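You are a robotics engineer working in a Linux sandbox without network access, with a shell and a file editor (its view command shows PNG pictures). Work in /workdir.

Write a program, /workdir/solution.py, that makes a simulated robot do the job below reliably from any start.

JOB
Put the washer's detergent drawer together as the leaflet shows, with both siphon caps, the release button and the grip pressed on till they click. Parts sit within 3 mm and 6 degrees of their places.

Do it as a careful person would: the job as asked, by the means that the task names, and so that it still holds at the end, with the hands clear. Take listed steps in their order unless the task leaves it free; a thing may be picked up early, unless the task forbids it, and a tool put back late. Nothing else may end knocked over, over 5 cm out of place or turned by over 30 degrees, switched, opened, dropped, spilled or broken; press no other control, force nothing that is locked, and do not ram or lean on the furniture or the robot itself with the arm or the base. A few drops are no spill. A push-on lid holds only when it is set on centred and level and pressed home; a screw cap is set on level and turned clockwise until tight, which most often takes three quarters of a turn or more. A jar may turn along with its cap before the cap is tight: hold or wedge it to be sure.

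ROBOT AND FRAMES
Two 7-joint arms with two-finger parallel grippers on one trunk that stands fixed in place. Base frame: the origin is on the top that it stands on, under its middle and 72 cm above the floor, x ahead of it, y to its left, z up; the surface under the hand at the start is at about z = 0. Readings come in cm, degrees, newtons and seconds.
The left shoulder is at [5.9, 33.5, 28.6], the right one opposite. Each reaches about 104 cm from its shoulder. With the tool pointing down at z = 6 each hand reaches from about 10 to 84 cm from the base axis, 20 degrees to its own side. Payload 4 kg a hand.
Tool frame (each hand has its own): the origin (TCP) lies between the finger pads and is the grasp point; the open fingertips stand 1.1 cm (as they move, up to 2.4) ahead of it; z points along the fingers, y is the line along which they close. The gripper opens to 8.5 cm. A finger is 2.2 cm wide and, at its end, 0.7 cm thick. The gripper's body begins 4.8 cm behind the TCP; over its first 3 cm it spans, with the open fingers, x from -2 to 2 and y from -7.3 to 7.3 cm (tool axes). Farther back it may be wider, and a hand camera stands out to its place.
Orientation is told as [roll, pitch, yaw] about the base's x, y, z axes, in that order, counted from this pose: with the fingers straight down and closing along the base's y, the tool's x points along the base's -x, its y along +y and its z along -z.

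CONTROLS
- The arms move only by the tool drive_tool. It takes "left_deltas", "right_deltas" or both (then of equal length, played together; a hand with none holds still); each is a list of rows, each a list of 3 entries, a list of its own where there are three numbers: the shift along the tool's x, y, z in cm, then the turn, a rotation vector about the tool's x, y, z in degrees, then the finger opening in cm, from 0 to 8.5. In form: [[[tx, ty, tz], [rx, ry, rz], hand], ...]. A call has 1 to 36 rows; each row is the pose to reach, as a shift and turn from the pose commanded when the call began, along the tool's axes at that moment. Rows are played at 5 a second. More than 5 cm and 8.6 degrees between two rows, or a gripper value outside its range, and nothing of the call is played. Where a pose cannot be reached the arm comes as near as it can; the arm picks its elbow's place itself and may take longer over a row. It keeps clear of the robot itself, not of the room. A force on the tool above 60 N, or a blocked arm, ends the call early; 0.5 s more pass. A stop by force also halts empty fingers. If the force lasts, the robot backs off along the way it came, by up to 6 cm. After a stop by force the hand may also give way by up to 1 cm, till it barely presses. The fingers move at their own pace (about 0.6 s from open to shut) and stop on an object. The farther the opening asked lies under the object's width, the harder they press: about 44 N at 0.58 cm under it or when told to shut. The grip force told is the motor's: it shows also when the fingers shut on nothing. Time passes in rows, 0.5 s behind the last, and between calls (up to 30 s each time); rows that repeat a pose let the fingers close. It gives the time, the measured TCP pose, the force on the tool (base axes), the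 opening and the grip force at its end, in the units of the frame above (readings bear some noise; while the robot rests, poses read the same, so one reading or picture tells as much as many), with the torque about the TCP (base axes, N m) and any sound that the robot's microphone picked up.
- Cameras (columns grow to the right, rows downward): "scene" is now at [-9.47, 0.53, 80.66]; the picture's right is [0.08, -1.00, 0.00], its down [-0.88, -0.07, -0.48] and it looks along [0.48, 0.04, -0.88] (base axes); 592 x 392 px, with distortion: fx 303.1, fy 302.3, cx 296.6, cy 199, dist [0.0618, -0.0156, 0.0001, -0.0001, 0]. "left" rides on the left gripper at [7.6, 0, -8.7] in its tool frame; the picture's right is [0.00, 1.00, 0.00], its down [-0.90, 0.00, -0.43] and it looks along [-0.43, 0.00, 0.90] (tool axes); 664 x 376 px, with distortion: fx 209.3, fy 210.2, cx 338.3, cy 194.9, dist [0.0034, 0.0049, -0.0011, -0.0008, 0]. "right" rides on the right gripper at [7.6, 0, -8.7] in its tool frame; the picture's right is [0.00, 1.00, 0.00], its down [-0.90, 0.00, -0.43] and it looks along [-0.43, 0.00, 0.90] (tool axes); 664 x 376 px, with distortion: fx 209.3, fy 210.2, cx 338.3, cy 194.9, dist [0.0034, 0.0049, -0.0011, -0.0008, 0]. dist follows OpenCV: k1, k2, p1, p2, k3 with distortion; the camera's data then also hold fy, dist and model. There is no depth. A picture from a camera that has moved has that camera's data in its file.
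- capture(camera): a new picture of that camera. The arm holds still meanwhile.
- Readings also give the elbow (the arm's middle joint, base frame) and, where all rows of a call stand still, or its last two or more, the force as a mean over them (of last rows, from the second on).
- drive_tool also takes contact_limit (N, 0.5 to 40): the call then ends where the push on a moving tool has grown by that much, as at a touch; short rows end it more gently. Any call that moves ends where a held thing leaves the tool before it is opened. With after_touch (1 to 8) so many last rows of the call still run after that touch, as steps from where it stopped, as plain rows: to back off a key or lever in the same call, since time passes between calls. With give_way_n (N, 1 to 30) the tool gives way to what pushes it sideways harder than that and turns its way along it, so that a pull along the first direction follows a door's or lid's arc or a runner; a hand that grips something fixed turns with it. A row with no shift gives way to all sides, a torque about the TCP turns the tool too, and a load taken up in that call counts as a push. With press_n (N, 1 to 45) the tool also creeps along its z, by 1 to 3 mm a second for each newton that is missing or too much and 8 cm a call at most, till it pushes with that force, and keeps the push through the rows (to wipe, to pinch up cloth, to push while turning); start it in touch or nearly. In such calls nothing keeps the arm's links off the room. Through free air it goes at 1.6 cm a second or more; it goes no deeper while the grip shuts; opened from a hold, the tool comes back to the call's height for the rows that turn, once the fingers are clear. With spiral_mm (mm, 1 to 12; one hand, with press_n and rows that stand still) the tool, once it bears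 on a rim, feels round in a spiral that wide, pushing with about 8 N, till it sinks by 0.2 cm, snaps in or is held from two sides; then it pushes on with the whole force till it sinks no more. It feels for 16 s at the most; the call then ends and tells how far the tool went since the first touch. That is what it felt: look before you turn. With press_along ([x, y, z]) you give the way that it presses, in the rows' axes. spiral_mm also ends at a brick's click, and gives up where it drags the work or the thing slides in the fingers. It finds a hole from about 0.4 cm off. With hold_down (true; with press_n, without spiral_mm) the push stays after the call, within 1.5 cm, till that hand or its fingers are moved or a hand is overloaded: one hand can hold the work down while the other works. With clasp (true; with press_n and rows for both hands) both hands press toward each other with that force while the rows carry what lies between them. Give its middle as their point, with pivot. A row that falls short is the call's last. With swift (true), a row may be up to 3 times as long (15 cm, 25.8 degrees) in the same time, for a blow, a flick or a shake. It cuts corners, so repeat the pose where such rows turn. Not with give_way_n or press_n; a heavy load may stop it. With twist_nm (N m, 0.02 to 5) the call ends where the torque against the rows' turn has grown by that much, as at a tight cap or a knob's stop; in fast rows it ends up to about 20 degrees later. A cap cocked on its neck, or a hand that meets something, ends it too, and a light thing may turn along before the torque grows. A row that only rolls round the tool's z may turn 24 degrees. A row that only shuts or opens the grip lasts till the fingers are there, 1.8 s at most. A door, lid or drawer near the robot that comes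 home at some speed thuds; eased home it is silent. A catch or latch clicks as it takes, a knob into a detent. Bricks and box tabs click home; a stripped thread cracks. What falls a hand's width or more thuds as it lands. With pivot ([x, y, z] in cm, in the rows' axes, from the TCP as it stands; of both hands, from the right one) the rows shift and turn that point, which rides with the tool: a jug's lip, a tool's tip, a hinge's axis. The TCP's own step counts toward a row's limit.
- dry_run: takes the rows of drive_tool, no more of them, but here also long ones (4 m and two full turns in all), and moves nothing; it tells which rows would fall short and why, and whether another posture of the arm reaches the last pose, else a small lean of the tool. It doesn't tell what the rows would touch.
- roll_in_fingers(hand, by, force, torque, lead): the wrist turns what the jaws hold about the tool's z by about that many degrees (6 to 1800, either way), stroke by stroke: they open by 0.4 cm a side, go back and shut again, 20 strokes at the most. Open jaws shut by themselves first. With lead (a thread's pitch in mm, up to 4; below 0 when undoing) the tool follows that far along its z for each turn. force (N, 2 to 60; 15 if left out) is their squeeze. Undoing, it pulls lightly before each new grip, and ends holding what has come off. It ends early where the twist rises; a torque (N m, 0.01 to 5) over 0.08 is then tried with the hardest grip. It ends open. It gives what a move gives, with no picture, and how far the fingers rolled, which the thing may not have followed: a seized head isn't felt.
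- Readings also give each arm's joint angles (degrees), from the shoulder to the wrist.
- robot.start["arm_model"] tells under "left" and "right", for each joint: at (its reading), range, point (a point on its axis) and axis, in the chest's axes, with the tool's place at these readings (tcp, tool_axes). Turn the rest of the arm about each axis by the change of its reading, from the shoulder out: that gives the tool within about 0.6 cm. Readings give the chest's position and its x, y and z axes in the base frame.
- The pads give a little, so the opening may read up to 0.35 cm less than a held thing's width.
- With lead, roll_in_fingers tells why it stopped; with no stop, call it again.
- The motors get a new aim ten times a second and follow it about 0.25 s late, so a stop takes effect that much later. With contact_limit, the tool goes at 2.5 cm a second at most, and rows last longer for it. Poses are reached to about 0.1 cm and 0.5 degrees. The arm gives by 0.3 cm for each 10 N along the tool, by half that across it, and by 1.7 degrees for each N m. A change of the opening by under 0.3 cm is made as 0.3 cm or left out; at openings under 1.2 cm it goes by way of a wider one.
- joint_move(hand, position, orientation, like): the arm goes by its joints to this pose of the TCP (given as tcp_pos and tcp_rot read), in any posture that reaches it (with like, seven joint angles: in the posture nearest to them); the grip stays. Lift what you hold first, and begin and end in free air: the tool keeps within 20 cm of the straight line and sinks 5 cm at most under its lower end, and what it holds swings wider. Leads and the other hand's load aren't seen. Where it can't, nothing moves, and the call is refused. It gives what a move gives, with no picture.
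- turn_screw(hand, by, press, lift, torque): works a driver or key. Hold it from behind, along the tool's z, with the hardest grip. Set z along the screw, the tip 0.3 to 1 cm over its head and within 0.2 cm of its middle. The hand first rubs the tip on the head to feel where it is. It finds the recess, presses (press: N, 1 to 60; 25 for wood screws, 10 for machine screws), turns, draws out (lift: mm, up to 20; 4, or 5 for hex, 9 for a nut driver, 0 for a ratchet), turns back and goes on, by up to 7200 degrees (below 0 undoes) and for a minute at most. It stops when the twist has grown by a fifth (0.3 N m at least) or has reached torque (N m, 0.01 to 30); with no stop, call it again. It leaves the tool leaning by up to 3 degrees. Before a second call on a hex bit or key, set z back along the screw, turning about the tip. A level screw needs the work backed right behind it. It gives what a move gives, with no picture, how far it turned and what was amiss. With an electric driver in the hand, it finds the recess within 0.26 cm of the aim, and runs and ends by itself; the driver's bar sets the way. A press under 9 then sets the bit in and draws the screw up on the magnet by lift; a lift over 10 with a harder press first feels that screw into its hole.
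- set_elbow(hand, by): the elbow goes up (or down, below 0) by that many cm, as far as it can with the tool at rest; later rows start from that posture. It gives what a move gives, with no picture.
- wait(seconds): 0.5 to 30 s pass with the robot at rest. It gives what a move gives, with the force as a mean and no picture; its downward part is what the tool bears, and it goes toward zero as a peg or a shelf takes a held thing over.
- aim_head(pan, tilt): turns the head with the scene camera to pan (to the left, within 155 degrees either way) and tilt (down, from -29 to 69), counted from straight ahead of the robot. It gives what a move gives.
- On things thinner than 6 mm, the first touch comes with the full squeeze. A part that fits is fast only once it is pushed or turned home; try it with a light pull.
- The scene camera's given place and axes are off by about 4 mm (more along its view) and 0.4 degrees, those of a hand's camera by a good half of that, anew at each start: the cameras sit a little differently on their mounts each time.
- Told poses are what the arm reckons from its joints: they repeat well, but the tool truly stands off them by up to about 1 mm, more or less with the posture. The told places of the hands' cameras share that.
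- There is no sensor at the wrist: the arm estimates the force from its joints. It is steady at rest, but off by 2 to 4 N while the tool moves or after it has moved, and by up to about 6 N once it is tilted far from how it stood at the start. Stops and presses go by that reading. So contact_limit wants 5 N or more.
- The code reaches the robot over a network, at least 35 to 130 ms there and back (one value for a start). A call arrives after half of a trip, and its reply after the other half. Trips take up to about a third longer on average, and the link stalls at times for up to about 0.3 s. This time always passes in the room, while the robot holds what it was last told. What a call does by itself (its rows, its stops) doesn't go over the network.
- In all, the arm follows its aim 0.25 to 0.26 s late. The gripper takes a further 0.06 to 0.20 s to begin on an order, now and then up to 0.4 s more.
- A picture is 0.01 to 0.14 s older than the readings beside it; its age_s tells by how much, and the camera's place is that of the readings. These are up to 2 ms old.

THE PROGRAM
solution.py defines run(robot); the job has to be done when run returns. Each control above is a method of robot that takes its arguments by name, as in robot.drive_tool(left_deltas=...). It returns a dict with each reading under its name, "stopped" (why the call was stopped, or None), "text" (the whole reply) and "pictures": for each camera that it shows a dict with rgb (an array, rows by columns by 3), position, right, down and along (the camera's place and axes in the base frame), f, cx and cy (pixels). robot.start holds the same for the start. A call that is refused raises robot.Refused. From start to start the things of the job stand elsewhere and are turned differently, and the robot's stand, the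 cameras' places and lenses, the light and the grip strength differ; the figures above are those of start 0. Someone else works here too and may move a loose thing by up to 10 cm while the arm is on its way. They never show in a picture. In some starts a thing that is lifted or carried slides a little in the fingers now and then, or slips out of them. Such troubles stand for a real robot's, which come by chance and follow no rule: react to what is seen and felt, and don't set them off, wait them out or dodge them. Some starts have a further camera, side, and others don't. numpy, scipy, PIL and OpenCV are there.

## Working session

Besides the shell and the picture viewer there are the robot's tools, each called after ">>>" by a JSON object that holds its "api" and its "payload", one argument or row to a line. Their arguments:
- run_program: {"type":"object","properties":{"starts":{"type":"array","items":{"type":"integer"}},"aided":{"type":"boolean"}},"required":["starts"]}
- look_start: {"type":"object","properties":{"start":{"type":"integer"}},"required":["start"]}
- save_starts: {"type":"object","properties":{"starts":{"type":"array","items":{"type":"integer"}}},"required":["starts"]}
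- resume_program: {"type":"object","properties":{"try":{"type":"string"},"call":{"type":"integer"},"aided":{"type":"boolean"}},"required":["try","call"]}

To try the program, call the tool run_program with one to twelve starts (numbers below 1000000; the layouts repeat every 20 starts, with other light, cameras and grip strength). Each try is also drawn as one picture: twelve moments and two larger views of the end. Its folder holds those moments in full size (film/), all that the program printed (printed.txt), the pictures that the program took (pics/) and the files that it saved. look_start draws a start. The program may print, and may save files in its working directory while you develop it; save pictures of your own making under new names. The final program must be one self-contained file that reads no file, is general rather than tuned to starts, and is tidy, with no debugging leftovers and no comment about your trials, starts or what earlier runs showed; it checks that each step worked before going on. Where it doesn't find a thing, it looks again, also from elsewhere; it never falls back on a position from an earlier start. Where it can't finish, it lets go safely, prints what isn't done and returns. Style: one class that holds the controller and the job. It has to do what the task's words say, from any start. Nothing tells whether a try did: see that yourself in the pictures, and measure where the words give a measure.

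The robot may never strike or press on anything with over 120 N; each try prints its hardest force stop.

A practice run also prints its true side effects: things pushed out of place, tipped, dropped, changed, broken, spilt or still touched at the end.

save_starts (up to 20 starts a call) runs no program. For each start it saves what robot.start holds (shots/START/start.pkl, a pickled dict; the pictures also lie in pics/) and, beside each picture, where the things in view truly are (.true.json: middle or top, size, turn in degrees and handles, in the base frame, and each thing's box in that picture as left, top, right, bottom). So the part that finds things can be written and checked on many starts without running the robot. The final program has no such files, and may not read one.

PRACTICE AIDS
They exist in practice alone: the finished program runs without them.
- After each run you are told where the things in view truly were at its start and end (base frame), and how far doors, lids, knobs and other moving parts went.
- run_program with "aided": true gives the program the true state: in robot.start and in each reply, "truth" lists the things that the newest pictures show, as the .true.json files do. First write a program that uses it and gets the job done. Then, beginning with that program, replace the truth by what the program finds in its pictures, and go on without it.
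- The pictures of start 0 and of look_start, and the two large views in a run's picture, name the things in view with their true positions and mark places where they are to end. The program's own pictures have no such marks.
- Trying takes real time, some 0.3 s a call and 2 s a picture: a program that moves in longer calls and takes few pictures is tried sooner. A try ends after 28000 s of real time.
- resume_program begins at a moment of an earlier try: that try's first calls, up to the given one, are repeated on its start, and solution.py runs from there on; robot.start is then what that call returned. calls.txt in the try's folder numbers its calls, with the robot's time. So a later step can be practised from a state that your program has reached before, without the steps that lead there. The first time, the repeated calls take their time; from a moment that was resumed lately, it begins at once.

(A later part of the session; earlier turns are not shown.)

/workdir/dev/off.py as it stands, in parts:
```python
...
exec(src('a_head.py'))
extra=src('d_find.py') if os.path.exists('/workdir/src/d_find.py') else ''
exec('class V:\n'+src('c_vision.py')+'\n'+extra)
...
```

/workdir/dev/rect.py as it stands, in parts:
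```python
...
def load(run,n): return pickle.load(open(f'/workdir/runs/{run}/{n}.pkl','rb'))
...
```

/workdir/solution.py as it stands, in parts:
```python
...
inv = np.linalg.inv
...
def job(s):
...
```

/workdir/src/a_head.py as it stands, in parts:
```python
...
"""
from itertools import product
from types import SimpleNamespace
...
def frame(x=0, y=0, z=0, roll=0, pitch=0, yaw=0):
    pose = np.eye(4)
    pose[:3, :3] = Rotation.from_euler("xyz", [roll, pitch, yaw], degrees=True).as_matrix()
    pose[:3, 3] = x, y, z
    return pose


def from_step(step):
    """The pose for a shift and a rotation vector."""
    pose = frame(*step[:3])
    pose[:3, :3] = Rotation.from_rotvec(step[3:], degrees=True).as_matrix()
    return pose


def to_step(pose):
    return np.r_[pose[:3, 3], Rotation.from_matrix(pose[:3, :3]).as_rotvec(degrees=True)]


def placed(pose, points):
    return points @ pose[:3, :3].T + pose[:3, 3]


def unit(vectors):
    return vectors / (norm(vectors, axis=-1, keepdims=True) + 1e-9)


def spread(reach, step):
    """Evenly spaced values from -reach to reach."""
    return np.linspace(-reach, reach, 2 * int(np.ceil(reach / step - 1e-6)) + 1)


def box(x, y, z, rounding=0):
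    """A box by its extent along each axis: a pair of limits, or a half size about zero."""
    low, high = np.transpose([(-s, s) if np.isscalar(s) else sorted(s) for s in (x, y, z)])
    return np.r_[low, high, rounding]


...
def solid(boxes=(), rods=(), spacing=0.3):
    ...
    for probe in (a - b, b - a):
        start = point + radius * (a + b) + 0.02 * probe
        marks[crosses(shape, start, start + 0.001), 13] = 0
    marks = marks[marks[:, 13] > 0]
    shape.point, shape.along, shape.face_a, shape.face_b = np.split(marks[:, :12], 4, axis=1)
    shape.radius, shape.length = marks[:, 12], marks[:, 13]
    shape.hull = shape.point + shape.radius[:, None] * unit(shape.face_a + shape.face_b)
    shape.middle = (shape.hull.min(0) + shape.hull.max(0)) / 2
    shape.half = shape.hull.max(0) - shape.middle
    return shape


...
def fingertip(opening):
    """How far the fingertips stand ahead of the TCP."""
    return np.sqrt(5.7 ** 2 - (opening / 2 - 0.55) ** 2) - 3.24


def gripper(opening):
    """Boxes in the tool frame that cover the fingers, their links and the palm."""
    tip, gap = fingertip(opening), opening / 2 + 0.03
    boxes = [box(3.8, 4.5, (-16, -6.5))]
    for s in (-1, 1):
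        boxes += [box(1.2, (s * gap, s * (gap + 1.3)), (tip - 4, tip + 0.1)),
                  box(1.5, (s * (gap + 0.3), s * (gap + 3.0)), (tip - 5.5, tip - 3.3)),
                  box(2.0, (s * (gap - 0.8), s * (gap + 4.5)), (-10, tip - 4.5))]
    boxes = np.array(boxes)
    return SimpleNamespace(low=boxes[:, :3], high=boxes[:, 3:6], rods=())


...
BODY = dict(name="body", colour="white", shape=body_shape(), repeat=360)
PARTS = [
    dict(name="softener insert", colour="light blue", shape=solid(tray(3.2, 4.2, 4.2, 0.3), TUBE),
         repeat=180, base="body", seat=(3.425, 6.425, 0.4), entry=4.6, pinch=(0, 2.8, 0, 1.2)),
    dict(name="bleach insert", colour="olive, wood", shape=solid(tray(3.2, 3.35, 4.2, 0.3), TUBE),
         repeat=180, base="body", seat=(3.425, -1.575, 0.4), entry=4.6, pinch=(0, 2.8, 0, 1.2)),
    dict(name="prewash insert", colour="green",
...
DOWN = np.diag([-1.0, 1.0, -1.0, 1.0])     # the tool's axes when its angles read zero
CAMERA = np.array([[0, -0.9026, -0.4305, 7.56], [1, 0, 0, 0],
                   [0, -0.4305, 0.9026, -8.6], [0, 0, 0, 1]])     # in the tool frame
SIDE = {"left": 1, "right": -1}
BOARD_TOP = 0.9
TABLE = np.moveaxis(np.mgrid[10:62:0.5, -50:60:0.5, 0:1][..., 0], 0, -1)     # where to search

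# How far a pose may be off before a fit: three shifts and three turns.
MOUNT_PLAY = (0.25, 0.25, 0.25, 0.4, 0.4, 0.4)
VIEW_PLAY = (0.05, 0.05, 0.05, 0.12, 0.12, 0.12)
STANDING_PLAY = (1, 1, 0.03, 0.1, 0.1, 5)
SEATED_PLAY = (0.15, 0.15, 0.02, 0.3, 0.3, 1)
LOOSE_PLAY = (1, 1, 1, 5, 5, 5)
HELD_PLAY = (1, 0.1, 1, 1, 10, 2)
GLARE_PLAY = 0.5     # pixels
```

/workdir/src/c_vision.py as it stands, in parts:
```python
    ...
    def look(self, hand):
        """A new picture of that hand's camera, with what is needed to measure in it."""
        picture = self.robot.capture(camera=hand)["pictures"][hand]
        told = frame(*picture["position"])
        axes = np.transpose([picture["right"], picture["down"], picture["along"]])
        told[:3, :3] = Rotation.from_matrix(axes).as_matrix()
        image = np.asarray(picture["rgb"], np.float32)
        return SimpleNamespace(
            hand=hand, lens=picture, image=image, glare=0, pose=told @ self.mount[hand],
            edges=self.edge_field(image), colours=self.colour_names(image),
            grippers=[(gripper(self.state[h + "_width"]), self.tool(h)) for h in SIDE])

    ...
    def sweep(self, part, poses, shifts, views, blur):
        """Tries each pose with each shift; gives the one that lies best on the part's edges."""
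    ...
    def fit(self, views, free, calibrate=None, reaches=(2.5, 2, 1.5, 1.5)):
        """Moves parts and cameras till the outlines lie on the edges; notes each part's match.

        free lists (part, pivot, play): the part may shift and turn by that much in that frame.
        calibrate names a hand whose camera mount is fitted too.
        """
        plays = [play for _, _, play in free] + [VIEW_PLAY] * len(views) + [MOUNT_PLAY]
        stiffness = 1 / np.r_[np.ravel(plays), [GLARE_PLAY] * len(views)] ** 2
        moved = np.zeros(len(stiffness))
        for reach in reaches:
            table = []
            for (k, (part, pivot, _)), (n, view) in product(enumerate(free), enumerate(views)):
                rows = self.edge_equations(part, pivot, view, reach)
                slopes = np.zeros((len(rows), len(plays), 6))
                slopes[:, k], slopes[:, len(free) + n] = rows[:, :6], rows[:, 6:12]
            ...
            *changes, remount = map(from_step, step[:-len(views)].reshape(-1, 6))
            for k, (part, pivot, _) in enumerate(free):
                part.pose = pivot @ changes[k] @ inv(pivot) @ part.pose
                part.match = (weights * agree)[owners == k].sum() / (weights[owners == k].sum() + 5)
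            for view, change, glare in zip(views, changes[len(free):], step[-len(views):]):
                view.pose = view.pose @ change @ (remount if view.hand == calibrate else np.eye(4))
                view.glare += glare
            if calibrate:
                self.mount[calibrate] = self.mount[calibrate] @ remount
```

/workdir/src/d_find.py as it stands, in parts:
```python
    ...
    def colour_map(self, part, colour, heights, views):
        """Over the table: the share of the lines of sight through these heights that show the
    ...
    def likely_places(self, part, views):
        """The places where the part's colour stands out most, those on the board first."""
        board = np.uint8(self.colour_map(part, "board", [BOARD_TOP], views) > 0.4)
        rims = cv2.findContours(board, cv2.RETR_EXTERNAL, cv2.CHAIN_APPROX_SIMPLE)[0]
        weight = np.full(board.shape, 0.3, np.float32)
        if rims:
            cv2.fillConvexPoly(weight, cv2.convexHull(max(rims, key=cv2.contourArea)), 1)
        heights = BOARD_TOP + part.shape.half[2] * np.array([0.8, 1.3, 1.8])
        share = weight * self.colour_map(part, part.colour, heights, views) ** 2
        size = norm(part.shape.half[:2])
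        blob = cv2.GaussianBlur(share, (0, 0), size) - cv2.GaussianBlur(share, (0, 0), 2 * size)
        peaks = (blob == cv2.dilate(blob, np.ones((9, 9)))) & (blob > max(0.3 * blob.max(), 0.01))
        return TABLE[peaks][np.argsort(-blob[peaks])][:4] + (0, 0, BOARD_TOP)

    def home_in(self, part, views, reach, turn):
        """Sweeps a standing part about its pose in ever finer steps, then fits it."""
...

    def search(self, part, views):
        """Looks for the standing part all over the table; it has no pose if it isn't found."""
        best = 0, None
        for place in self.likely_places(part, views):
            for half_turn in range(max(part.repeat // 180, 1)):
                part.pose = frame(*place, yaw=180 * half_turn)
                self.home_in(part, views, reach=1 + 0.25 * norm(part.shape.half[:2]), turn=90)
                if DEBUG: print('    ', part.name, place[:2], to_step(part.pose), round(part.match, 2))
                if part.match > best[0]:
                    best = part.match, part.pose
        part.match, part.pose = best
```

```bash
cd /workdir; python3 - <<'E'
import pickle,numpy as np,collections
W=collections.defaultdict(list);H=collections.defaultdict(list);M=collections.defaultdict(list)
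for r in range(27,39):
    for e in pickle.load(open(f'runs/010_start{r}/log.pkl','rb')):
        if e['tag']=='stat':
            W[e['name']].append(e['wid']); M[e['name']].append(round(float(e['miss'][2]),2))
            if e['heard']: H[e['name']].append(e['heard'].replace(' ',''))
for n in W: print(n,np.round(W[n],2).tolist(),M[n])
for n in H: print(n,H[n])
E
grep -h '##' runs/010*/printed.txt runs/00[89]*/printed.txt| grep H | cut -c1-150 | head -20; head -c 600 runs/010_start27/calls.txt
```

```text
softener [1.21, 0.0, 1.2, 1.19, 1.2, 1.2, 0.0, 1.2, 1.2, 1.2, 0.0, 1.19] [0.02, 0.44, -0.03, 0.0, 0.0, -0.03, 5.05, -0.03, 0.01, 0.0, 0.49, -0.01]
bleach [1.21, 1.18, 1.2, 1.19, 1.2, 1.2, 1.21, 1.2, 1.2, 1.2, 1.22, 1.19] [0.01, -0.01, -0.01, -0.01, -0.01, 0.01, -0.01, 0.01, -0.01, -0.02, 0.0, 0.0]
prewash [0.59, 0.59, 0.59, 0.59, 0.6, 0.6, 0.59, 0.6, 0.59, 0.61, 0.61, 0.59] [0.05, 0.03, 0.0, 0.0, 0.02, 0.01, 0.0, 0.07, -0.01, -0.02, -0.01, -0.01]
blue siphon [2.75, 2.77, 2.77, 2.75, 2.76, 2.76, 2.76, 2.76, 2.77, 2.75, 2.77, 2.75] [0.06, -0.52, 0.13, 0.12, 0.07, 0.12, -0.5, 0.12, 0.13, 0.1, -0.49, 0.16]
yellow siphon [2.75, 2.77, 2.77, 2.75, 2.76, 2.76, 2.76, 2.76, 2.77, 2.75, 2.77, 2.75] [0.12, 0.15, 0.13, 0.12, 0.12, 0.14, 0.04, 0.12, 0.1, 0.12, 0.15, 0.12]
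gate [0.4, 0.41, 0.39, 0.41, 0.4, 0.4, 0.4, 0.4, 0.39, 0.4, 0.42, 0.41] [0.04, 0.02, -0.03, -0.01, 0.0, 0.0, -0.01, -0.02, -0.01, -0.01, -0.01, 0.02]
grid [0.4, 0.41, 0.39, 0.41, 0.4, 0.4, 0.4, 0.4, 0.39, 0.4, 0.42, 0.41] [0.03, 0.05, 0.0, 0.0, 0.03, -0.01, -0.06, -0.02, 0.01, -0.05, 0.03, 0.0]
button [2.81, 2.81, 2.77, 2.81, 2.8, 2.79, 2.79, 2.8, 2.8, 2.79, 2.81, 2.75] [0.13, 0.16, 0.11, 0.12, 0.13, 0.15, 0.16, 0.11, 0.15, 0.15, 0.11, 0.13]
front [1.4, 1.41, 1.4, 1.4, 1.4, 1.4, 1.4, 1.4, 1.4, 1.41, 1.41, 1.4] [-0.02, -0.01, -0.2, -0.04, -0.04, -0.01, 0.01, -0.01, -0.07, -0.01, 0.02, -0.03]
dispenser grip [2.39, 2.41, 2.41, 2.4, 2.4, 2.41, 0.0, 2.4, 2.41, 2.39, 2.39, 2.4] [0.1, 0.11, -0.09, -0.51, 0.05, 0.05, -1.25, 0.11, 0.13, 0.17, 0.11, 0.12]
blue siphon ['snap', 'p20p32p45', 'snapp20', 'snapp20', 'snap', 'snapp20', 'p20p32p45', 'snapp20', 'p20snapp32', 'snapp20', 'p20p32p45', 'snapp20']
yellow siphon ['snapp20', 'snapp20', 'p20snapp32', 'snapp20', 'snapp20', 'snapp20', 'snap', 'snapp20', 'p20snapp32', 'snapp20', 'p20snapp32', 'snapp20']
button ['p20snapp32', 'p20snapp32', 'p20p32snapp45pop', 'p20snapp32', 'snapp20', 'p20snapp32', 'p20snapp32', 'p20snapp32', 'snapp20', 'snapp20', 'snapp20', 'p20snapp32']
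dispenser grip ['p20snapp32', 'snapp20', 'p20snapp32', 'p20p32p45', 'snap', 'snap', 'p20p32p45', 'snapp20', 'p20snapp32', 'p20snapp32', 'p20snapp32', 'snapp20']
  ## 42.4 softener insertH [ 0.8 -2.   5.1  0.   0. ] -> [ 0.9 -2.   7.1  0.   0. ] w 0.0 tcp [41.01, 31.3, 10.8]
  ## 43.6 softener insertH [ 0.9 -2.   7.1  0.   0. ] -> [ 0.8 -2.  13.8  0.   0. ] w 0.0 tcp [41.01, 31.25, 17.47]
  ## 45.8 softener insertH [ 0.8 -2.  13.8  0.   0. ] -> [ 12.2 -15.4  13.8   0.    0. ] w 0.0 tcp [29.69, 17.94, 17.46]
  ## 46.8 softener insertH [ 12.2 -15.4  13.8   0.    0. ] -> [ 12.3 -15.3  11.5   0.    0. ] w 0.0 tcp [29.59, 17.98, 15.12]
  ## 52.3 softener insertH [ 12.2 -15.3  11.5   0.    0. ] -> [ 23.9 -28.8  16.6   0.    0. ] w 0.0 tcp [18.1, 4.6, 20.61]
  ## 53.8 softener insertH [ 23.9 -28.8  16.6   0.    0. ] -> [ 23.6 -28.8  15.9   0.    0. ] w 0.0 tcp [18.19, 4.63, 19.6]
  ## 55.5 softener insertH [ 23.6 -28.8  15.9   0.    0. ] -> [ 23.8 -28.5  14.4   0.    0. ] w 0.0 tcp [18.06, 4.74, 17.87]
  ## 56.4 softener insertH [ 23.8 -28.5  14.4   0.    0. ] -> [ 23.6 -28.7  14.8   0.    0. ] w 0.0 tcp [18.13, 4.69, 18.38]
  ## 57.1 softener insertH [ 23.6 -28.7  14.8   0.    0. ] -> [ 23.6 -28.9  17.    0.    0. ] w 0.0 tcp [18.33, 4.49, 20.9]
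  ## 59.5 softener insertH [ 23.6 -28.9  17.    0.    0. ] -> [ 23.6 -28.7  14.3   0.    0. ] w 0.0 tcp [18.28, 4.55, 17.84]
  ## 60.2 softener insertH [ 23.6 -28.7  14.3   0.    0. ] -> [ 23.5 -28.8  14.7   0.    0. ] w 0.0 tcp [18.3, 4.56, 18.35]
  ## 61.8 softener insertH [ 23.5 -28.8  14.7   0.    0. ] -> [ 23.9 -28.8  17.    0.    0. ] w 0.0 tcp [17.99, 4.6, 20.87]
  ## 64.3 softener insertH [ 23.9 -28.8  17.    0.    0. ] -> [ 23.8 -28.7  13.6   0.    0. ] w 0.0 tcp [18.01, 4.65, 17.28]
  ## 65.1 softener insertH [ 23.8 -28.7  13.6   0.    0. ] -> [ 23.9 -28.8  14.    0.    0. ] w 0.0 tcp [17.98, 4.59, 17.77]
  ## 65.9 softener insertH [ 23.9 -28.8  14.    0.    0. ] -> [ 23.7 -28.7  17.1   0.    0. ] w 0.0 tcp [18.17, 4.7, 20.91]
  ## 68.7 softener insertH [ 23.7 -28.7  17.1   0.    0. ] -> [ 23.8 -28.6  13.1   0.    0. ] w 0.0 tcp [18.07, 4.7, 16.77]
  ## 69.5 softener insertH [ 23.8 -28.6  13.1   0.    0. ] -> [ 23.9 -28.6  13.6   0.    0. ] w 0.0 tcp [18.08, 4.61, 17.29]
  ## 70.3 softener insertH [ 23.9 -28.6  13.6   0.    0. ] -> [ 23.6 -28.8  17.1   0.    0. ] w 0.0 tcp [18.14, 4.58, 20.87]
  ## 73.0 softener insertH [ 23.6 -28.8  17.1   0.    0. ] -> [ 23.4 -29.   13.1   0.    0. ] w 0.0 tcp [18.23, 4.47, 16.73]
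  ## 73.8 softener insertH [ 23.4 -29.   13.1   0.    0. ] -> [ 23.6 -29.   13.5   0.    0. ] w 0.0 tcp [18.19, 4.45, 17.24]
1 2.6 s set_elbow
2 4.0 s set_elbow
3 7.1 s drive_tool
4 9.8 s drive_tool
5 9.9 s capture
6 12.9 s drive_tool
7 16.0 s drive_tool
8 18.6 s drive_tool
9 18.7 s capture
10 21.0 s drive_tool
11 21.1 s capture
12 22.7 s drive_tool
13 22.8 s capture
14 22.9 s capture
15 26.6 s drive_tool
16 26.7 s capture
17 29.7 s drive_tool
18 29.8 s capture
19 32.5 s drive_tool
20 32.6 s capture
21 35.5 s drive_tool
22 35.6 s capture
23 36.8 s drive_tool
24 36.9 s capture
25 38.5 s drive_tool
26 40.6 s drive_tool
27 42.4 s drive_tool
28 43.2 s drive_tool
29 44.4 s drive_tool
30 45.6 s drive_tool
31 46.9 s drive_
```

```bash
cd /workdir; python3 - <<'E'
s=open('src/a_head.py').read()
def rep(a,b):
    global s
    assert s.count(a)==1,(a,s.count(a)); s=s.replace(a,b)
rep('from itertools','from copy import copy\nfrom itertools')
rep('''def unit(vectors)''','''def raised(pose, by):
    return frame(z=by) @ pose


def unit(vectors)''')
rep('''    shape.half = shape''','''    shape.top = shape.hull[:, 2].max()
    shape.half = shape''')
rep('''    boxes = [box(3.8, 4.5, (-16, -6.5))]''','''    boxes = [box(3.8, 4.5, (-16, -6.5))]''')
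rep('''SIDE = {"left": 1, "right": -1}
''','''SIDE = {"left": 1, "right": -1}
WORKER, OBSERVER = SIDE
OPEN = 8.5
TRAVEL_HEIGHT = 19
OBSERVER_REST = frame(24, -32, 35, yaw=90) @ DOWN
TOURS = [[frame(33, y, 24, yaw=180) @ DOWN for y in (34, 12, -10)],
         [frame(36, y, 22, yaw=yaw) @ DOWN for y, yaw in ((-24, 130), (0, 130), (22, 220), (42, 220))]]
FOUND, CLEAR = 0.22, 0.42     # shares of a part's outline that lie on edges
''')
rep('HELD_PLAY = (1, 0.1, 1, 1, 10, 2)','HELD_PLAY = (1, 0.1, 1, 0.3, 5, 2)')
s+='''
# Where a part that does not go in is tried next, across its seat.
PECKS = [(0, 0), (0, 0), (0.1, 0), (-0.1, 0), (0, 0.1), (0, -0.1), (0.1, 0.1), (-0.1, -0.1),
         (0.1, -0.1), (-0.1, 0.1), (0.2, 0), (-0.2, 0), (0, 0.2), (0, -0.2)]
'''
open('src/a_head.py','w').write(s)

s=open('src/c_vision.py').read()
rep('glare=0, pose=told','glare=0, told=told, pose=told')
rep('''        plays = [play for''','''        originals, views = views, [copy(view) for view in views]
        plays = [play for''')
rep('''                self.mount[calibrate] = self.mount[calibrate] @ remount
''','''                self.mount[calibrate] = self.mount[calibrate] @ remount
        for view in originals:
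            view.pose = view.told @ self.mount[view.hand]
''')
open('src/c_vision.py','w').write(s)

s=open('src/d_find.py').read()
rep('''        """The places where the part's colour stands out most, those on the board first."""''','''        """The places where the part's colour stands out most, and whether each is on the board."""''')
rep('''        weight = np.full(board.shape, 0.3, np.float32)
        if rims:
            cv2.fillConvexPoly(weight, cv2.convexHull(max(rims, key=cv2.contourArea)), 1)
        heights = BOARD_TOP + part.shape.half[2] * np.array([0.8, 1.3, 1.8])
        share = weight * self.colour_map(part, part.colour, heights, views) ** 2
''','''        board[:] = 0
        if rims:
            cv2.fillConvexPoly(board, cv2.convexHull(max(rims, key=cv2.contourArea)), 1)
        heights = BOARD_TOP + part.shape.top * np.array([0.4, 0.65, 0.9])
        share = (0.3 + 0.7 * board) * self.colour_map(part, part.colour, heights, views) ** 2
''')
rep('''        return TABLE[peaks][np.argsort(-blob[peaks])][:4] + (0, 0, BOARD_TOP)
''','''        order = np.argsort(-blob[peaks])[:3]
        return zip(TABLE[peaks][order] + (0, 0, BOARD_TOP), board[peaks][order])
''')
i=s.index('    def search(')
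s=s[:i]+'''    def locate(self, part, views):
        """Measures a standing part where it was, else looks for it all over the table.

        Tells whether it was found; if not, it has no pose.
        """
        best, before = (0, 0, None), part.pose
        if before is not None:
            self.home_in(part, views, reach=0.8, turn=4)
            best = 1.15 * part.match, part.match, part.pose
        if best[1] < CLEAR or norm(part.pose[:3, 3] - before[:3, 3]) > 0.4:
            for place, on_board in self.likely_places(part, views):
                for half_turn in range(max(part.repeat // 180, 1)):
                    part.pose = frame(*place, yaw=180 * half_turn)
                    self.home_in(part, views, reach=1 + 0.25 * norm(part.shape.half[:2]), turn=90)
                    score = part.match * (1 if on_board else 0.5)
                    if score > best[0]:
                        best = score, part.match, part.pose
        part.match, part.pose = best[1], standing(best[2]) if best[0] > FOUND else None
        if part is self.body and part.pose is not None:
            self.reseat()
        return part.pose is not None

    def find(self, part):
        """Tours the table with the worker's camera till the part is found; gives the views."""
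        for tour in TOURS:
            views = []
            for pose in tour:
                self.travel(WORKER, pose)
                views.append(self.look(WORKER))
            if self.locate(part, views):
                return views
        raise RuntimeError(f"the {part.name} was not found")

    def measure_held(self, part):
        """Measures how the part sits in the fingers and where its seat is, with both cameras."""
        views, tool = [self.look(hand) for hand in SIDE], self.tool(WORKER)
        part.pose = before = tool @ from_step(part.slide) @ inv(part.grasp)
        if not self.locate(self.body, views):
            raise RuntimeError("the body is out of sight")
        twists = spread(12 if len(part.shape.rods) and part.repeat else 0, 4)
        poses = [tool @ frame(pitch=pitch, yaw=twist) @ inv(tool) @ before
                 for pitch, twist in product(spread(18, 3), twists)]
        shifts = np.array(list(product(spread(1.5, 0.15), [0], spread(1.8, 0.15) + 0.6)))
        slid = self.sweep(part, poses, shifts @ tool[:3, :3].T, views, blur=1.2)[1]
        matches = []
        for part.pose in (before, slid):
            self.fit(views, [(part, tool, HELD_PLAY)])
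            matches.append(part.match)
        part.pose = slid if matches[1] > matches[0] + 0.03 else before
        self.fit_together(part, tool, HELD_PLAY, views)
        part.slide = to_step(inv(tool) @ part.pose @ part.grasp) * (1, 0, 1, 0, 1, len(twists) > 1)
        if part.match < FOUND:
            raise RuntimeError(f"the {part.name} can't be made out in the fingers")
        return self.seat(part) @ inv(part.pose) @ tool

    def fit_together(self, part, pivot, play, views):
        free = [(part, pivot, play), (self.body, self.body.pose, STANDING_PLAY)]
        if part.base is not self.body:
            free.append((part.base, part.base.pose, SEATED_PLAY))
        self.fit(views, free)
'''
open('src/d_find.py','w').write(s)
s=open('src/a_head.py').read()
rep('''def unit(vectors)''','''def standing(pose):
    """The nearest pose that stands level on the board."""
    return frame(*pose[:2, 3], BOARD_TOP, yaw=np.degrees(np.arctan2(pose[1, 0], pose[0, 0])))


def unit(vectors)''')
open('src/a_head.py','w').write(s)
E
cat > src/b_motion.py <<'E'


class Assembler:
    """Drives the robot through the job. A step that fails raises RuntimeError."""

    def __init__(self, robot):
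        self.robot, self.state = robot, robot.start
        self.aim = {hand: self.tool(hand) for hand in SIDE}     # the poses last commanded
        self.opening = {hand: OPEN for hand in SIDE}
        self.mount = {hand: np.eye(4) for hand in SIDE}     # corrections of the cameras' places
        self.held = None
        self.clicked = False
        named = {p["name"]: SimpleNamespace(**{"clicks": False, **p}, pose=None, seated=False)
                 for p in [BODY] + PARTS}
        self.body, *self.parts = named.values()
        for part in self.parts:
            part.base = named[part.base]

    def located(self):
        return [part for part in [self.body] + self.parts if part.pose is not None]

    @staticmethod
    def seat(part):
        return part.base.pose @ frame(*part.seat)

    def reseat(self):
        """Lets the parts that are put on follow the body."""
        for part in self.parts:
            if part.seated:
                part.pose = self.seat(part)

    # ---------------------------------------------------------------- moving

    def tool(self, hand):
        return frame(*self.state[hand + "_tcp_pos"], *self.state[hand + "_tcp_rot"]) @ DOWN

    def drive(self, hand, target=None, opening=None, step=4.5, hold=0, **options):
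        """Moves the tool in a straight line, then holds it there for so many rows."""
        if opening is not None:
            self.opening[hand] = float(opening)
        move = np.zeros(6) if target is None else to_step(inv(self.aim[hand]) @ target)
        count = int(np.ceil(np.clip(max(norm(move[:3]) / step, norm(move[3:]) / 8), 1, 36 - hold)))
        rows = [[*(min(k / count, 1) * move).reshape(2, 3).tolist(), self.opening[hand]]
                for k in range(1, count + hold + 1)]
        self.state = self.robot.drive_tool(**{hand + "_deltas": rows}, **options)
        stopped, heard = self.state["stopped"], str(self.state.get("heard"))
        self.clicked = (self.clicked or "snap" in heard) and "pop" not in heard
        aim = self.aim[hand] @ from_step(move)
        error = to_step(inv(aim) @ self.tool(hand))
        trust = 1 if stopped or norm(error[:3]) > 0.25 else 0.4 if move.any() else 0.1
        self.aim[hand] = aim @ from_step(trust * error)
        if self.held and abs(self.state[WORKER + "_width"] - self.held.pinch[3]) > 0.3:
            raise RuntimeError(f"the {self.held.name} is not in the fingers")
        if stopped and not options:
            raise RuntimeError(f"the {hand} hand was stopped: {stopped}")

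    def feel(self, target, step=0.5):
        """Moves the worker slowly till it touches something; tells whether it did."""
        self.drive(WORKER, target, step=step, contact_limit=7)
        return bool(self.state["stopped"])

    @staticmethod
    def posture(hand, pose):
        """The wrist's twist and its distance from the shoulder with the tool at that pose."""
        arm = pose[:3, 3] - 31 * pose[:3, 2] - (6, 33.5 * SIDE[hand], 28.6)
        twist = np.degrees(np.arctan2(-pose[0, 1], pose[1, 1]) - np.arctan2(arm[1], arm[0]))
        return twist % 360 - 180, norm(arm)

    def travel(self, hand, target, opening=None):
        """Moves through free air, turning the way that the wrist allows."""
        turn = self.posture(hand, target)[0] + SIDE[hand] * self.state[hand + "_joint angles"][6]
        if abs(turn) > 120:
            halfway = frame(yaw=turn / 2) @ self.tool(hand)
            halfway[:3, 3] = (self.tool(hand)[:3, 3] + target[:3, 3]) / 2
            self.drive(hand, halfway, opening)
        self.drive(hand, target, opening)

    def rise(self, hand):
        gap = TRAVEL_HEIGHT - self.tool(hand)[2, 3]
        if gap > 0.5:
            self.drive(hand, raised(self.tool(hand), gap))

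    def rest_observer(self):
        if norm(self.tool(OBSERVER)[:3, 3] - OBSERVER_REST[:3, 3]) > 1:
            self.travel(OBSERVER, OBSERVER_REST)

    def point_camera(self, hand, target, distance, yaw, elevation):
        pose = frame(*target, pitch=elevation - 64.5, yaw=yaw) @ DOWN @ frame(*-CAMERA[:3, 3])
        self.travel(hand, pose @ frame(*-distance * CAMERA[:3, 2]))

    def watch(self, part):
        """Brings the observer to look at the part's seat, along the worker's closing line."""
        closing = (self.seat(part) @ part.grasp)[:2, 1]
        yaw = 90 if abs(closing[1]) > abs(closing[0]) else 135
        self.point_camera(OBSERVER, raised(self.seat(part), part.entry + 2)[:3, 3], 26, yaw, 30)

    def ceiling(self, part, start, end, margin):
        """The highest point of the other parts beside the way from start to end."""
        points = np.vstack([placed(p.pose, p.shape.hull) for p in self.located() if p is not part])
        offsets, way = points[:, :2] - start[:2, 3], end[:2, 3] - start[:2, 3]
        along = np.clip(offsets @ way / (way @ way + 1e-9), 0, 1)
        return points[norm(offsets - along[:, None] * way, axis=1) < margin, 2].max(initial=3)

    def strain(self, pose):
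        """How awkward a pose is for the worker's arm."""
        twist, distance = self.posture(WORKER, pose)
        return (max(0, abs(twist) - 60) / 60) ** 2 + (max(0, 28 - distance) / 1.5) ** 2

    def clash(self, part, pose, opening):
        """How many points of the other parts' edges the worker's hand would cover."""
        hand = gripper(opening)
        points = np.vstack([placed(p.pose, p.shape.hull) for p in self.located() if p is not part])
        points = placed(inv(pose), points)[:, None]
        return ((points > hand.low) & (points < hand.high)).all(2).any(1).sum()

    def plan_grasp(self, part):
        """Chooses the pinch that suits the arm best, both at the part and at its seat."""
        y, z, hand_turn, width = part.pinch
        plans = []
        for turn, flip, lean in product(range(0, 360, part.repeat or 30), (0, 180), (0, -15, 15)):
            grasp = frame(0, y, z + fingertip(width) + abs(lean) / 75, 0, lean, hand_turn + flip)
            pose, grasp = part.pose @ frame(yaw=turn), grasp @ DOWN
            here, there = pose @ grasp, self.seat(part) @ grasp
            cost = self.strain(here) + self.strain(there) + abs(lean) / 45
            cost += 0.1 * self.clash(part, here, width + 1.5)
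            cost += (norm(to_step(inv(here) @ there)[3:])
                     + 0.2 * norm(to_step(inv(here) @ self.tool(WORKER))[3:])) / 500
            plans.append((cost, pose, grasp))
        _, part.pose, part.grasp = min(plans, key=lambda plan: plan[0])

E
cat > src/e_job.py <<'E'

    # ---------------------------------------------------------------- the job

    def get_ready(self):
        """Finds the body, sets both cameras right on it and notes where the parts stand."""
        for hand in (OBSERVER, WORKER):
            self.state = self.robot.set_elbow(hand=hand, by=10)
            self.aim[hand] = self.tool(hand)
        self.travel(OBSERVER, frame(38, -16, 30, yaw=-100) @ DOWN)
        self.travel(OBSERVER, frame(33, -26, 30, yaw=180) @ DOWN)
        self.rest_observer()
        self.travel(WORKER, frame(38, 16, 30, yaw=100) @ DOWN)
        survey, body = self.find(self.body), self.body
        for hand, yaws, distance, elevation, play in (
                (WORKER, (90, 180, 260), 23, 64.5, STANDING_PLAY),
                (OBSERVER, (135, 90), 28, 35, FIXED_PLAY)):
            views = [view for view in survey if view.hand == hand]
            for yaw in yaws:
                self.point_camera(hand, body.pose[:3, 3] + (0, 0, 4), distance, yaw, elevation)
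                views.append(self.look(hand))
            self.fit(views, [(body, body.pose, play)], hand, reaches=(8, 6, 4, 3, 2, 1.5, 1.5))
        for part in sorted(self.parts, key=lambda part: -norm(part.shape.half)):
            self.locate(part, survey)

    def approach(self, part):
        """Brings the open fingers just over the part, following it if it is moved."""
        for _ in range(6):
            self.rise(WORKER)
            if part.pose is None:
                self.find(part)
            self.plan_grasp(part)
            target = part.pose @ part.grasp
            self.travel(WORKER, raised(target, TRAVEL_HEIGHT - target[2, 3]), OPEN)
            if not self.still_at(part, target):
                continue
            target = part.pose @ part.grasp
            top = max(self.ceiling(part, target, target, 7.5), part.pose[2, 3] + part.shape.top)
            self.drive(WORKER, raised(target, top + 3.2 - target[2, 3]))
            if self.still_at(part, target):
                return
        raise RuntimeError(f"the {part.name} can't be measured")

    def still_at(self, part, target):
        """Looks at the part again; tells whether its grasp is still near the target."""
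        if not self.locate(part, [self.look(WORKER)]):
            return False
        self.plan_grasp(part)
        change = to_step(inv(target) @ part.pose @ part.grasp)
        return norm(change[:3]) < 1 and norm(change[3:]) < 10

    def pick(self, part):
        self.rest_observer()
        self.approach(part)
        target = part.pose @ part.grasp
        self.drive(WORKER, opening=part.pinch[3] + 1.5, hold=1)
        self.drive(WORKER, raised(target, self.tool(WORKER)[2, 3] - target[2, 3] - 0.4))
        if self.feel(target) and self.tool(WORKER)[2, 3] > target[2, 3] + 0.4:
            raise RuntimeError(f"the fingers met something over the {part.name}")
        self.drive(WORKER, opening=0, hold=3)
        self.held, part.home = part, self.tool(WORKER)
        part.slide = to_step(inv(part.home) @ target) * (1, 0, 1, 0, 0, 0)
        self.drive(WORKER, raised(part.home, 2), step=1)

    def carry(self, part):
        """Takes the part over its seat, low, but clear of the others even if it slides."""
        start, end = part.pose, self.seat(part)
        height = self.ceiling(part, start, end, norm(part.shape.half[:2]) + 1.5) + 2.3
        self.drive(WORKER, raised(part.home, height - start[2, 3]), step=3)
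        self.drive(WORKER, raised(end, height - end[2, 3]) @ part.grasp)
        self.watch(part)

    def insert(self, part):
        """Lowers the part till it rests on its seat; where it meets a rim, it tries anew."""
        self.clicked = False
        goal = self.measure_held(part)
        self.drive(WORKER, raised(goal, self.tool(WORKER)[2, 3] - goal[2, 3]))
        for peck in PECKS:
            self.feel(raised(goal, part.entry + 0.8), step=1)
            goal = self.measure_held(part)
            aside = frame(*self.seat(part)[:3, :2] @ peck) @ goal
            self.drive(WORKER, raised(aside, part.entry + 0.35))
            touched = (self.feel(raised(aside, part.entry - 0.6), step=0.25)
                       or self.feel(raised(aside, -0.6)))
            if self.clicked or touched and abs(self.tool(WORKER)[2, 3] - goal[2, 3]) < 0.45:
                return
            self.drive(WORKER, raised(self.tool(WORKER), 0.5))
            self.drive(WORKER, raised(aside, part.entry + 1.2), step=1.5)
        raise RuntimeError(f"the {part.name} does not go in")

    def let_go(self, part):
        """Opens the fingers a little and draws them up clear of the part."""
        self.held = None
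        self.drive(WORKER, opening=part.pinch[3] + 0.7, hold=2)
        self.drive(WORKER, raised(self.tool(WORKER), part.shape.top - part.pinch[1] + 2), step=2)

    def press(self, part):
        """Presses on the part's top with the shut fingertips, harder till it clicks."""
        tips = frame(*self.seat(part)[:3, :3] @ (0, 0, part.shape.top) + self.seat(part)[:3, 3])
        tips[:3, :3] = self.tool(WORKER)[:3, :3]
        target = tips @ frame(z=-fingertip(0))
        self.drive(WORKER, raised(target, 1.2), opening=0, hold=3)
        self.feel(raised(target, -0.5), step=0.25)
        for force in (25, 35, 45):
            if not self.clicked:
                self.drive(WORKER, hold=8, press_n=force,
                           press_along=(-self.tool(WORKER)[2, :3]).tolist())
        self.drive(WORKER, raised(target, 3), step=1.5)
        if not self.clicked:
            raise RuntimeError(f"the {part.name} did not click")

    def check(self, part):
        """Looks whether the part sits on its seat."""
        self.drive(WORKER, opening=OPEN, hold=2)
        views = [self.look(hand) for hand in SIDE]
        self.reseat()
        self.fit_together(part, part.pose, SEATED_PLAY, views)
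        error = to_step(inv(self.seat(part)) @ part.pose)
        if part.match < FOUND or norm(error[:3]) > 0.5 or norm(error[3:5]) > 6:
            raise RuntimeError(f"the {part.name} is not on its seat")
        self.reseat()

    def put_on(self, part):
        if not part.seated:
            self.pick(part)
            self.carry(part)
            self.insert(part)
            self.let_go(part)
            part.seated = True
        if part.clicks and not self.clicked:
            self.press(part)
        self.check(part)
        self.rise(WORKER)

    def back_off(self, part):
        """Frees the hand after a failed step; a part that it still holds goes back."""
        holding = self.held and abs(self.state[WORKER + "_width"] - part.pinch[3]) < 0.3
        self.held = None
        if holding:
            self.rise(WORKER)
            self.rest_observer()
            self.travel(WORKER, raised(part.home, TRAVEL_HEIGHT - part.home[2, 3]))
            self.feel(raised(part.home, -1))
            self.let_go(part)
            part.pose = standing(part.home @ inv(part.grasp))
        else:
            self.drive(WORKER, opening=min(self.state[WORKER + "_width"] + 0.7, OPEN), hold=2)
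        self.rise(WORKER)

    def assemble(self):
        self.get_ready()
        for part in self.parts:
            for _ in range(4):
                try:
                    self.put_on(part)
                    break
                except RuntimeError as trouble:
                    print(f"Trouble: {trouble}.")
                    self.back_off(part)
            else:
                raise RuntimeError(f"the {part.name} could not be put on")

    def run(self):
        try:
            self.assemble()
            print("The drawer is put together.")
        except (RuntimeError, self.robot.Refused) as trouble:
            missing = ", ".join(part.name for part in self.parts if not part.seated)
            print(f"Not done, as {trouble}. Not put on: {missing}.")
        self.rest_observer()


def run(robot):
    Assembler(robot).run()
E
sed -i 's/^LOOSE_PLAY/FIXED_PLAY = (0.03, 0.03, 0.03, 0.1, 0.1, 0.1)\nLOOSE_PLAY/' src/a_head.py
cat > dev/hooks.py <<'E'


# ---- development hooks
import pickle, time
class Recorder:
    def __init__(s, robot):
        s.r, s.log, s.Refused, s.start = robot, [], robot.Refused, robot.start
        s.keep('start', {}, robot.start)
    def keep(s, name, kw, out):
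        o = {k: v for k, v in out.items() if k not in ('pictures', 'arm_model')}
        if name == 'capture':
            o['pictures'] = {c: {**{k: v for k, v in p.items() if k != 'rgb'}, 'png': cv2.imencode('.png', p['rgb'])[1]} for c, p in out['pictures'].items()}
        s.log.append((name, kw, o))
    def __getattr__(s, name):
        def call(**kw):
            out = getattr(s.r, name)(**kw); s.keep(name, kw, out); return out
        return call
NOTES = []
def note(s, *a):
    NOTES.append('%5.1f #%d ' % (s.state['time_s'], len(s.robot.log) - 1) + ' '.join(np.array2string(np.asarray(x), precision=2, suppress_small=True) if isinstance(x, (float, np.ndarray, list)) else str(x) for x in a))
def hook(name, after):
    f = getattr(Assembler, name)
    def g(s, *a, **k):
        try: out = f(s, *a, **k)
        except RuntimeError as e:
            note(s, name, 'RAISED', e); raise
        after(s, out, *a); return out
    setattr(Assembler, name, g)
hook('locate', lambda s, o, p, v: note(s, 'locate', p.name, len(v), p.match, None if p.pose is None else to_step(p.pose)))
hook('measure_held', lambda s, o, p: note(s, 'held', p.name, p.match, p.slide, 'off', to_step(inv(s.seat(p)) @ p.pose)))
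hook('fit_together', lambda s, o, p, pv, pl, v: pl is not HELD_PLAY and note(s, 'check', p.name, p.match, to_step(inv(s.seat(p)) @ p.pose)))
hook('feel', lambda s, o, t, *a: note(s, 'feel', o, (s.tool(WORKER) - t)[:3, 3], s.state.get('heard') or ''))
hook('press', lambda s, o, p: note(s, 'pressed', p.name))
hook('get_ready', lambda s, o: note(s, 'mounts', *[to_step(m) for m in s.mount.values()]))
hook('put_on', lambda s, o, p: note(s, '== done', p.name))
def run(robot):
    rec = Recorder(robot); t = time.process_time()
    try: Assembler(rec).run()
    finally:
        pickle.dump(rec.log, open('log.pkl', 'wb')); open('notes.txt', 'w').write('\n'.join(NOTES) + '\n')
        n = {}
        for l in NOTES:
            if ' held ' in l: k = l.split(' held ')[1][:4]; n[k] = n.get(k, -2) + 1
        print('cpu %.0f' % (time.process_time() - t), 'pecks', {k: v for k, v in n.items() if v})
E
cat > dev/build.sh <<'E'
#!/bin/bash
# build.sh [extra files]: final program, plus development hooks if given
cd /workdir; cat src/a_head.py src/b_motion.py src/c_vision.py <(echo) src/d_find.py src/e_job.py "$@" > solution.py; python3 -c "import ast;ast.parse(open('solution.py').read())"; wc -l solution.py
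E
chmod +x dev/build.sh; dev/build.sh dev/hooks.py; python3 -c "
import time;t=time.time();exec(open('/workdir/solution.py').read());print(time.time()-t)"
```

```text
880 solution.py
0.45158982276916504
```

>>> {"api": "run_program", "payload": {
  "starts": [39]
}}

```text
start 39: the program ran to its end; ended at 403 s after 317 calls; force stops 0; side effects: none; picture: runs/011_start39/film.png
truly, at the start (base frame, cm): softener insert middle [40.7, 30.5, 3.7], turned -90.0 degrees; bleach insert middle [40.7, 13.0, 3.7], turned -90.0 degrees; prewash insert middle [40.7, -16.5, 4.0], turned -90.0 degrees; liquid gate middle [30.5, -14.0, 4.2], turned -90.0 degrees; outlet grid middle [30.5, -20.0, 4.2], turned -90.0 degrees; dispenser front middle [26.3, 33.0, 4.7], turned -90.0 degrees; blue siphon cap middle [41.0, 21.5, 3.3], turned -90.0 degrees; yellow siphon cap middle [41.0, 4.8, 3.3], turned -90.0 degrees; release button middle [21.5, -17.0, 2.5], turned -90.0 degrees; dispenser grip middle [36.5, 40.0, 1.8], turned -90.0 degrees; detergent drawer leaflet middle [57.5, 10.0, 13.3], turned -90.0 degrees; dispenser body middle [27.0, 14.0, 3.4], turned -90.0 degrees; blue work board middle [31.5, 10.0, 1.1], turned -90.0 degrees; blue sun tee middle [52.7, -38.1, 3.5], its own corners (two of the hem, then the upper outer ends) [[43.5, -35.9, 0.5], [61.7, -34.0, 0.6], [57.6, -37.5, 0.5], [48.8, -39.3, 0.5]], the middle of its top edge [59.1, -41.1, 1.5], 19% lying open; laundry tray middle [52.5, -37.0, 2.5], turned -180.0 degrees
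truly, at the end (base frame, cm): softener insert middle [30.6, 19.8, 4.1], turned -90.0 degrees; bleach insert middle [30.6, 11.8, 4.1], turned -90.0 degrees; prewash insert middle [23.7, 21.4, 4.4], turned -90.0 degrees; liquid gate middle [23.7, 12.9, 4.6], turned -90.0 degrees; outlet grid middle [23.7, 5.9, 4.6], turned -90.0 degrees; dispenser front middle [27.1, 25.7, 4.9], turned -90.0 degrees; blue siphon cap middle [30.6, 19.8, 5.7], turned -91.0 degrees; yellow siphon cap middle [30.6, 11.8, 5.7], turned -89.0 degrees; release button middle [30.6, 5.4, 5.5], turned -90.0 degrees; dispenser grip middle [27.1, 26.3, 8.5], turned -90.0 degrees; dispenser body middle [27.1, 13.9, 3.4], turned -90.0 degrees; blue work board middle [31.5, 10.0, 1.1], turned -90.0 degrees; detergent drawer leaflet middle [57.5, 10.0, 13.3], turned -90.0 degrees; folded orange tee middle [53.5, 56.6, 4.0], turned -89.0 degrees; blue sun tee middle [52.7, -38.1, 3.5], its own corners (two of the hem, then the upper outer ends) [[43.5, -35.9, 0.5], [61.7, -34.0, 0.6], [57.6, -37.5, 0.5], [48.8, -39.3, 0.5]], the middle of its top edge [59.1, -41.1, 1.5], 19% lying open; folded yellow tee middle [54.5, 57.0, 1.9], turned -91.0 degrees
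The drawer is put together.
cpu 38 pecks {}
```

```bash
cd /workdir; cut -c1-170 runs/011_start39/notes.txt | grep -v 'locate body 2' | sed -n '1,200p' | awk 'NR<14 || /held|check|feel|press/' | sed 's/  */ /g' | head -100
```

```text
 23.1 #12 locate body 3 0.6 [27.06 13.46 0.9 0. 0. 0.08]
 39.9 #22 locate front 3 0.68 [26.15 33.13 0.9 0. 0. 0.05]
 39.9 #22 locate softener insert 3 0.76 [40.6 30.57 0.9 0. 0. 0.09]
 39.9 #22 locate grip 3 0.52 [36.38 40.23 0.9 0. 0. 0.62]
 39.9 #22 locate bleach insert 3 0.75 [40.62 13.09 0.9 0. 0. 0.07]
 39.9 #22 locate prewash insert 3 0.82 [ 40.65 -16.4 0.9 0. 0. 0.04]
 39.9 #22 locate liquid gate 3 0.56 [ 30.45 -13.93 0.9 0. 0. -0.16]
 39.9 #22 locate outlet grid 3 0.45 [ 30.48 -19.71 0.9 0. 0. -4.77]
 39.9 #22 locate blue siphon cap 3 0.54 [40.93 21.62 0.9 0. 0. 1.06]
 39.9 #22 locate yellow siphon cap 3 0.69 [40.93 4.92 0.9 0. 0. -0.69]
 39.9 #22 locate release button 3 0.74 [ 21.45 -16.91 0.9 0. 0. -0.29]
 39.9 #22 mounts [-0.11 0.35 -0.38 -0.08 0.02 0.09] [ 0.07 0.25 -0.25 0.26 0.05 0.32]
 54.0 #26 locate softener insert 1 0.82 [40.62 30.53 0.9 0. 0. 0.11]
 59.9 #31 feel False [-0.01 -0.06 -0.03] 
 67.9 #38 held softener insert 0.59 [ 0.1 -0. -0.15 -0. -2.01 -0.08] off [-0.17 0.09 8.53 -0.02 2.08 -0.02]
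 73.1 #40 feel False [ 0.01 -0. -0.06] 
 73.1 #42 held softener insert 0.6 [ 0.06 -0. -0.14 -0. -1.7 -0.16] off [ 0.07 -0.02 5.33 -0.14 -0.49 0.05]
 77.9 #44 feel False [-0.08 0.05 -0.01] 
 80.6 #45 feel True [ 0.1 -0.05 0.71] 
 84.8 #50 check softener insert 0.55 [ 0.02 0.02 0.03 -0.13 0.19 0. ]
 97.4 #59 feel False [ 0. -0.03 -0.01] 
104.9 #66 held bleach insert 0.65 [ 0.01 -0. -0.2 -0. -0.24 -0.01] off [ 0.02 0.1 7.18 0.09 0.11 -0.11]
109.4 #68 feel False [-0.07 0. -0.03] 
109.4 #70 held bleach insert 0.65 [-0.02 -0. -0.19 -0. -0.16 -0.2 ] off [-0.07 0.04 5.34 0.08 0.1 -0.11]
114.0 #72 feel False [ 0.02 -0.02 0.01] 
116.7 #73 feel True [ 0.05 -0.07 0.76] 
120.9 #78 check bleach insert 0.57 [ 0.03 -0.03 0.02 -0.07 0.35 -0.12]
132.9 #87 feel False [0. 0.02 0.02] 
143.1 #94 held prewash insert 0.52 [ 0.09 -0. -0.18 0. -2.49 -0. ] off [ 0.07 0.15 7.94 2.44 -0.2 0.25]
146.6 #96 feel False [ 0.04 0.02 -0.07] 
146.6 #98 held prewash insert 0.57 [ 0.1 -0. -0.2 0. -2.51 -0. ] off [ 0.01 0.02 5.35 0.01 0.06 -0.26]
149.7 #100 feel False [ 0.03 0.07 -0.05] 
152.3 #101 feel True [ 0.06 -0.07 0.8 ] 
156.7 #106 check prewash insert 0.52 [ 0.05 0.01 0.02 -0.24 -0.08 -0.1 ]
170.1 #115 feel False [ 0.06 -0.01 -0.04] 
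178.4 #122 held blue siphon cap 0.36 [-0.02 -0. -0.06 -0. 0.58 -0. ] off [ 0.1 -0. 5.89 0.42 -0.84 -0.07]
181.0 #124 feel False [-0.03 -0.04 0. ] 
181.0 #126 held blue siphon cap 0.4 [ 0.12 -0. -0.12 -0. -0.93 0. ] off [-0.05 -0.07 4.45 0.35 1.69 0.17]
183.7 #128 feel False [0.06 0.01 0.03] 
185.9 #129 feel True [0.02 0.02 0.85] 
191.4 #133 feel True [ 0.02 -0. 0.61] 
194.7 #135 pressed blue siphon cap
196.8 #138 check blue siphon cap 0.32 [-0. -0.01 -0.02 0.45 -0.14 -0.13]
207.9 #147 feel False [-0. -0.02 -0.01] 
215.3 #154 held yellow siphon cap 0.46 [-0.06 -0. -0.02 -0. 0.28 0. ] off [-0.07 -0. 5.93 0.18 -0.44 0.46]
217.8 #156 feel False [ 0.03 -0.04 0.02] 
217.8 #158 held yellow siphon cap 0.43 [-0.06 -0. -0.01 0. 0.34 -0. ] off [ 0.02 -0.05 4.42 0.07 -0. -0.06]
220.5 #160 feel False [ 0. -0. -0.01] 
222.7 #161 feel True [-0.05 -0.04 0.69] snap
227.0 #166 check yellow siphon cap 0.4 [ 0.03 -0.02 -0.01 0.28 -0.21 -0.12]
238.0 #175 feel False [-0.07 0.02 -0.02] 
246.5 #182 held liquid gate 0.63 [-0.02 -0. -0.04 0. 0.12 -0. ] off [ 0.03 -0.01 6.98 -0.05 -0.1 -0.13]
249.1 #184 feel False [ 0.01 -0.03 0.01] 
249.1 #186 held liquid gate 0.51 [ 0.01 -0. -0.06 0. -0.54 -0. ] off [-0.04 -0.03 5.43 -0.01 0.67 -0.11]
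252.0 #188 feel False [ 0.05 -0.03 0.01] 
254.6 #189 feel True [0.02 0.02 0.68] 
259.0 #194 check liquid gate 0.52 [ 0.06 0. 0. 0. 0.04 -0.29]
270.3 #203 feel False [ 0. 0.09 -0.07] 
279.0 #210 held outlet grid 0.56 [ 0.07 -0. 0.11 -0. 0.07 -0. ] off [ 0.21 -0.01 6.71 0.03 -0.16 0.44]
282.2 #212 feel False [-0.04 0.04 -0.04] 
282.2 #214 held outlet grid 0.58 [-0.08 -0. 0.1 -0. 0.41 -0. ] off [-0.13 0.06 5.39 0.03 -0.49 -0.11]
285.0 #216 feel False [-0.03 -0.03 -0.02] 
287.7 #217 feel True [0. 0.02 0.54] 
292.0 #222 check outlet grid 0.49 [-0.06 -0.04 0.01 -0.08 -0.03 0.45]
302.7 #231 feel False [-0.03 -0.03 -0.03] 
310.4 #238 held release button 0.38 [ 0.02 -0. -0.02 0. 0.55 0. ] off [ 0.02 0.05 4.22 0.15 -0.61 0.1 ]
313.1 #240 feel False [ 0.01 -0.01 -0.04] 
313.1 #242 held release button 0.38 [ 0.09 -0. -0.14 -0. -0.11 -0. ] off [ 0.09 -0.03 2.18 -0.03 0.59 0.23]
315.8 #244 feel False [-0.02 -0.01 -0.04] 
317.0 #245 feel True [0.02 0.01 0.83] 
322.6 #249 feel True [-0.05 -0. 0.58] 
325.9 #251 pressed release button
327.7 #254 check release button 0.45 [ 0.02 -0.01 -0.02 -0.01 -0.01 0.01]
338.4 #263 feel False [ 0.03 0.03 -0.02] 
346.4 #270 held front 0.49 [-0.06 -0. -0.04 0. 0.41 -0. ] off [-0.01 0.1 9.22 0.31 -0.41 -0.18]
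350.1 #272 feel False [-0.03 -0.04 -0. ] 
350.1 #274 held front 0.48 [-0.05 -0. -0.04 0. 0.29 -0. ] off [-0.04 0.02 5.59 0.14 0.21 -0.26]
353.1 #276 feel False [-0. 0.08 -0.06] 
355.8 #277 feel True [0.03 0.02 0.59] 
359.9 #282 check front 0.46 [ 0.04 -0.02 -0.04 -0.37 -0.26 0.01]
370.8 #291 feel False [ 0.01 -0.04 0.03] 
379.1 #298 held grip 0.64 [ 0.63 -0. -0.32 0. -0.15 0. ] off [ 0.7 -0.02 3.43 0.22 0.4 0.57]
381.7 #300 feel False [ 0. -0.01 0.02] 
381.7 #302 held grip 0.63 [ 0.63 -0. -0.16 0. -0.34 -0. ] off [-0.01 0.1 1.66 0.1 0.32 -0.52]
384.5 #304 feel False [ 0.03 0.04 -0.02] 
385.5 #305 feel True [0.03 0.06 0.71] 
391.1 #309 feel True [-0.06 -0.06 0.89] 
396.7 #312 pressed grip
398.6 #315 check grip 0.71 [ 0.03 0.07 -0.01 0.24 0.29 -0.21]
```

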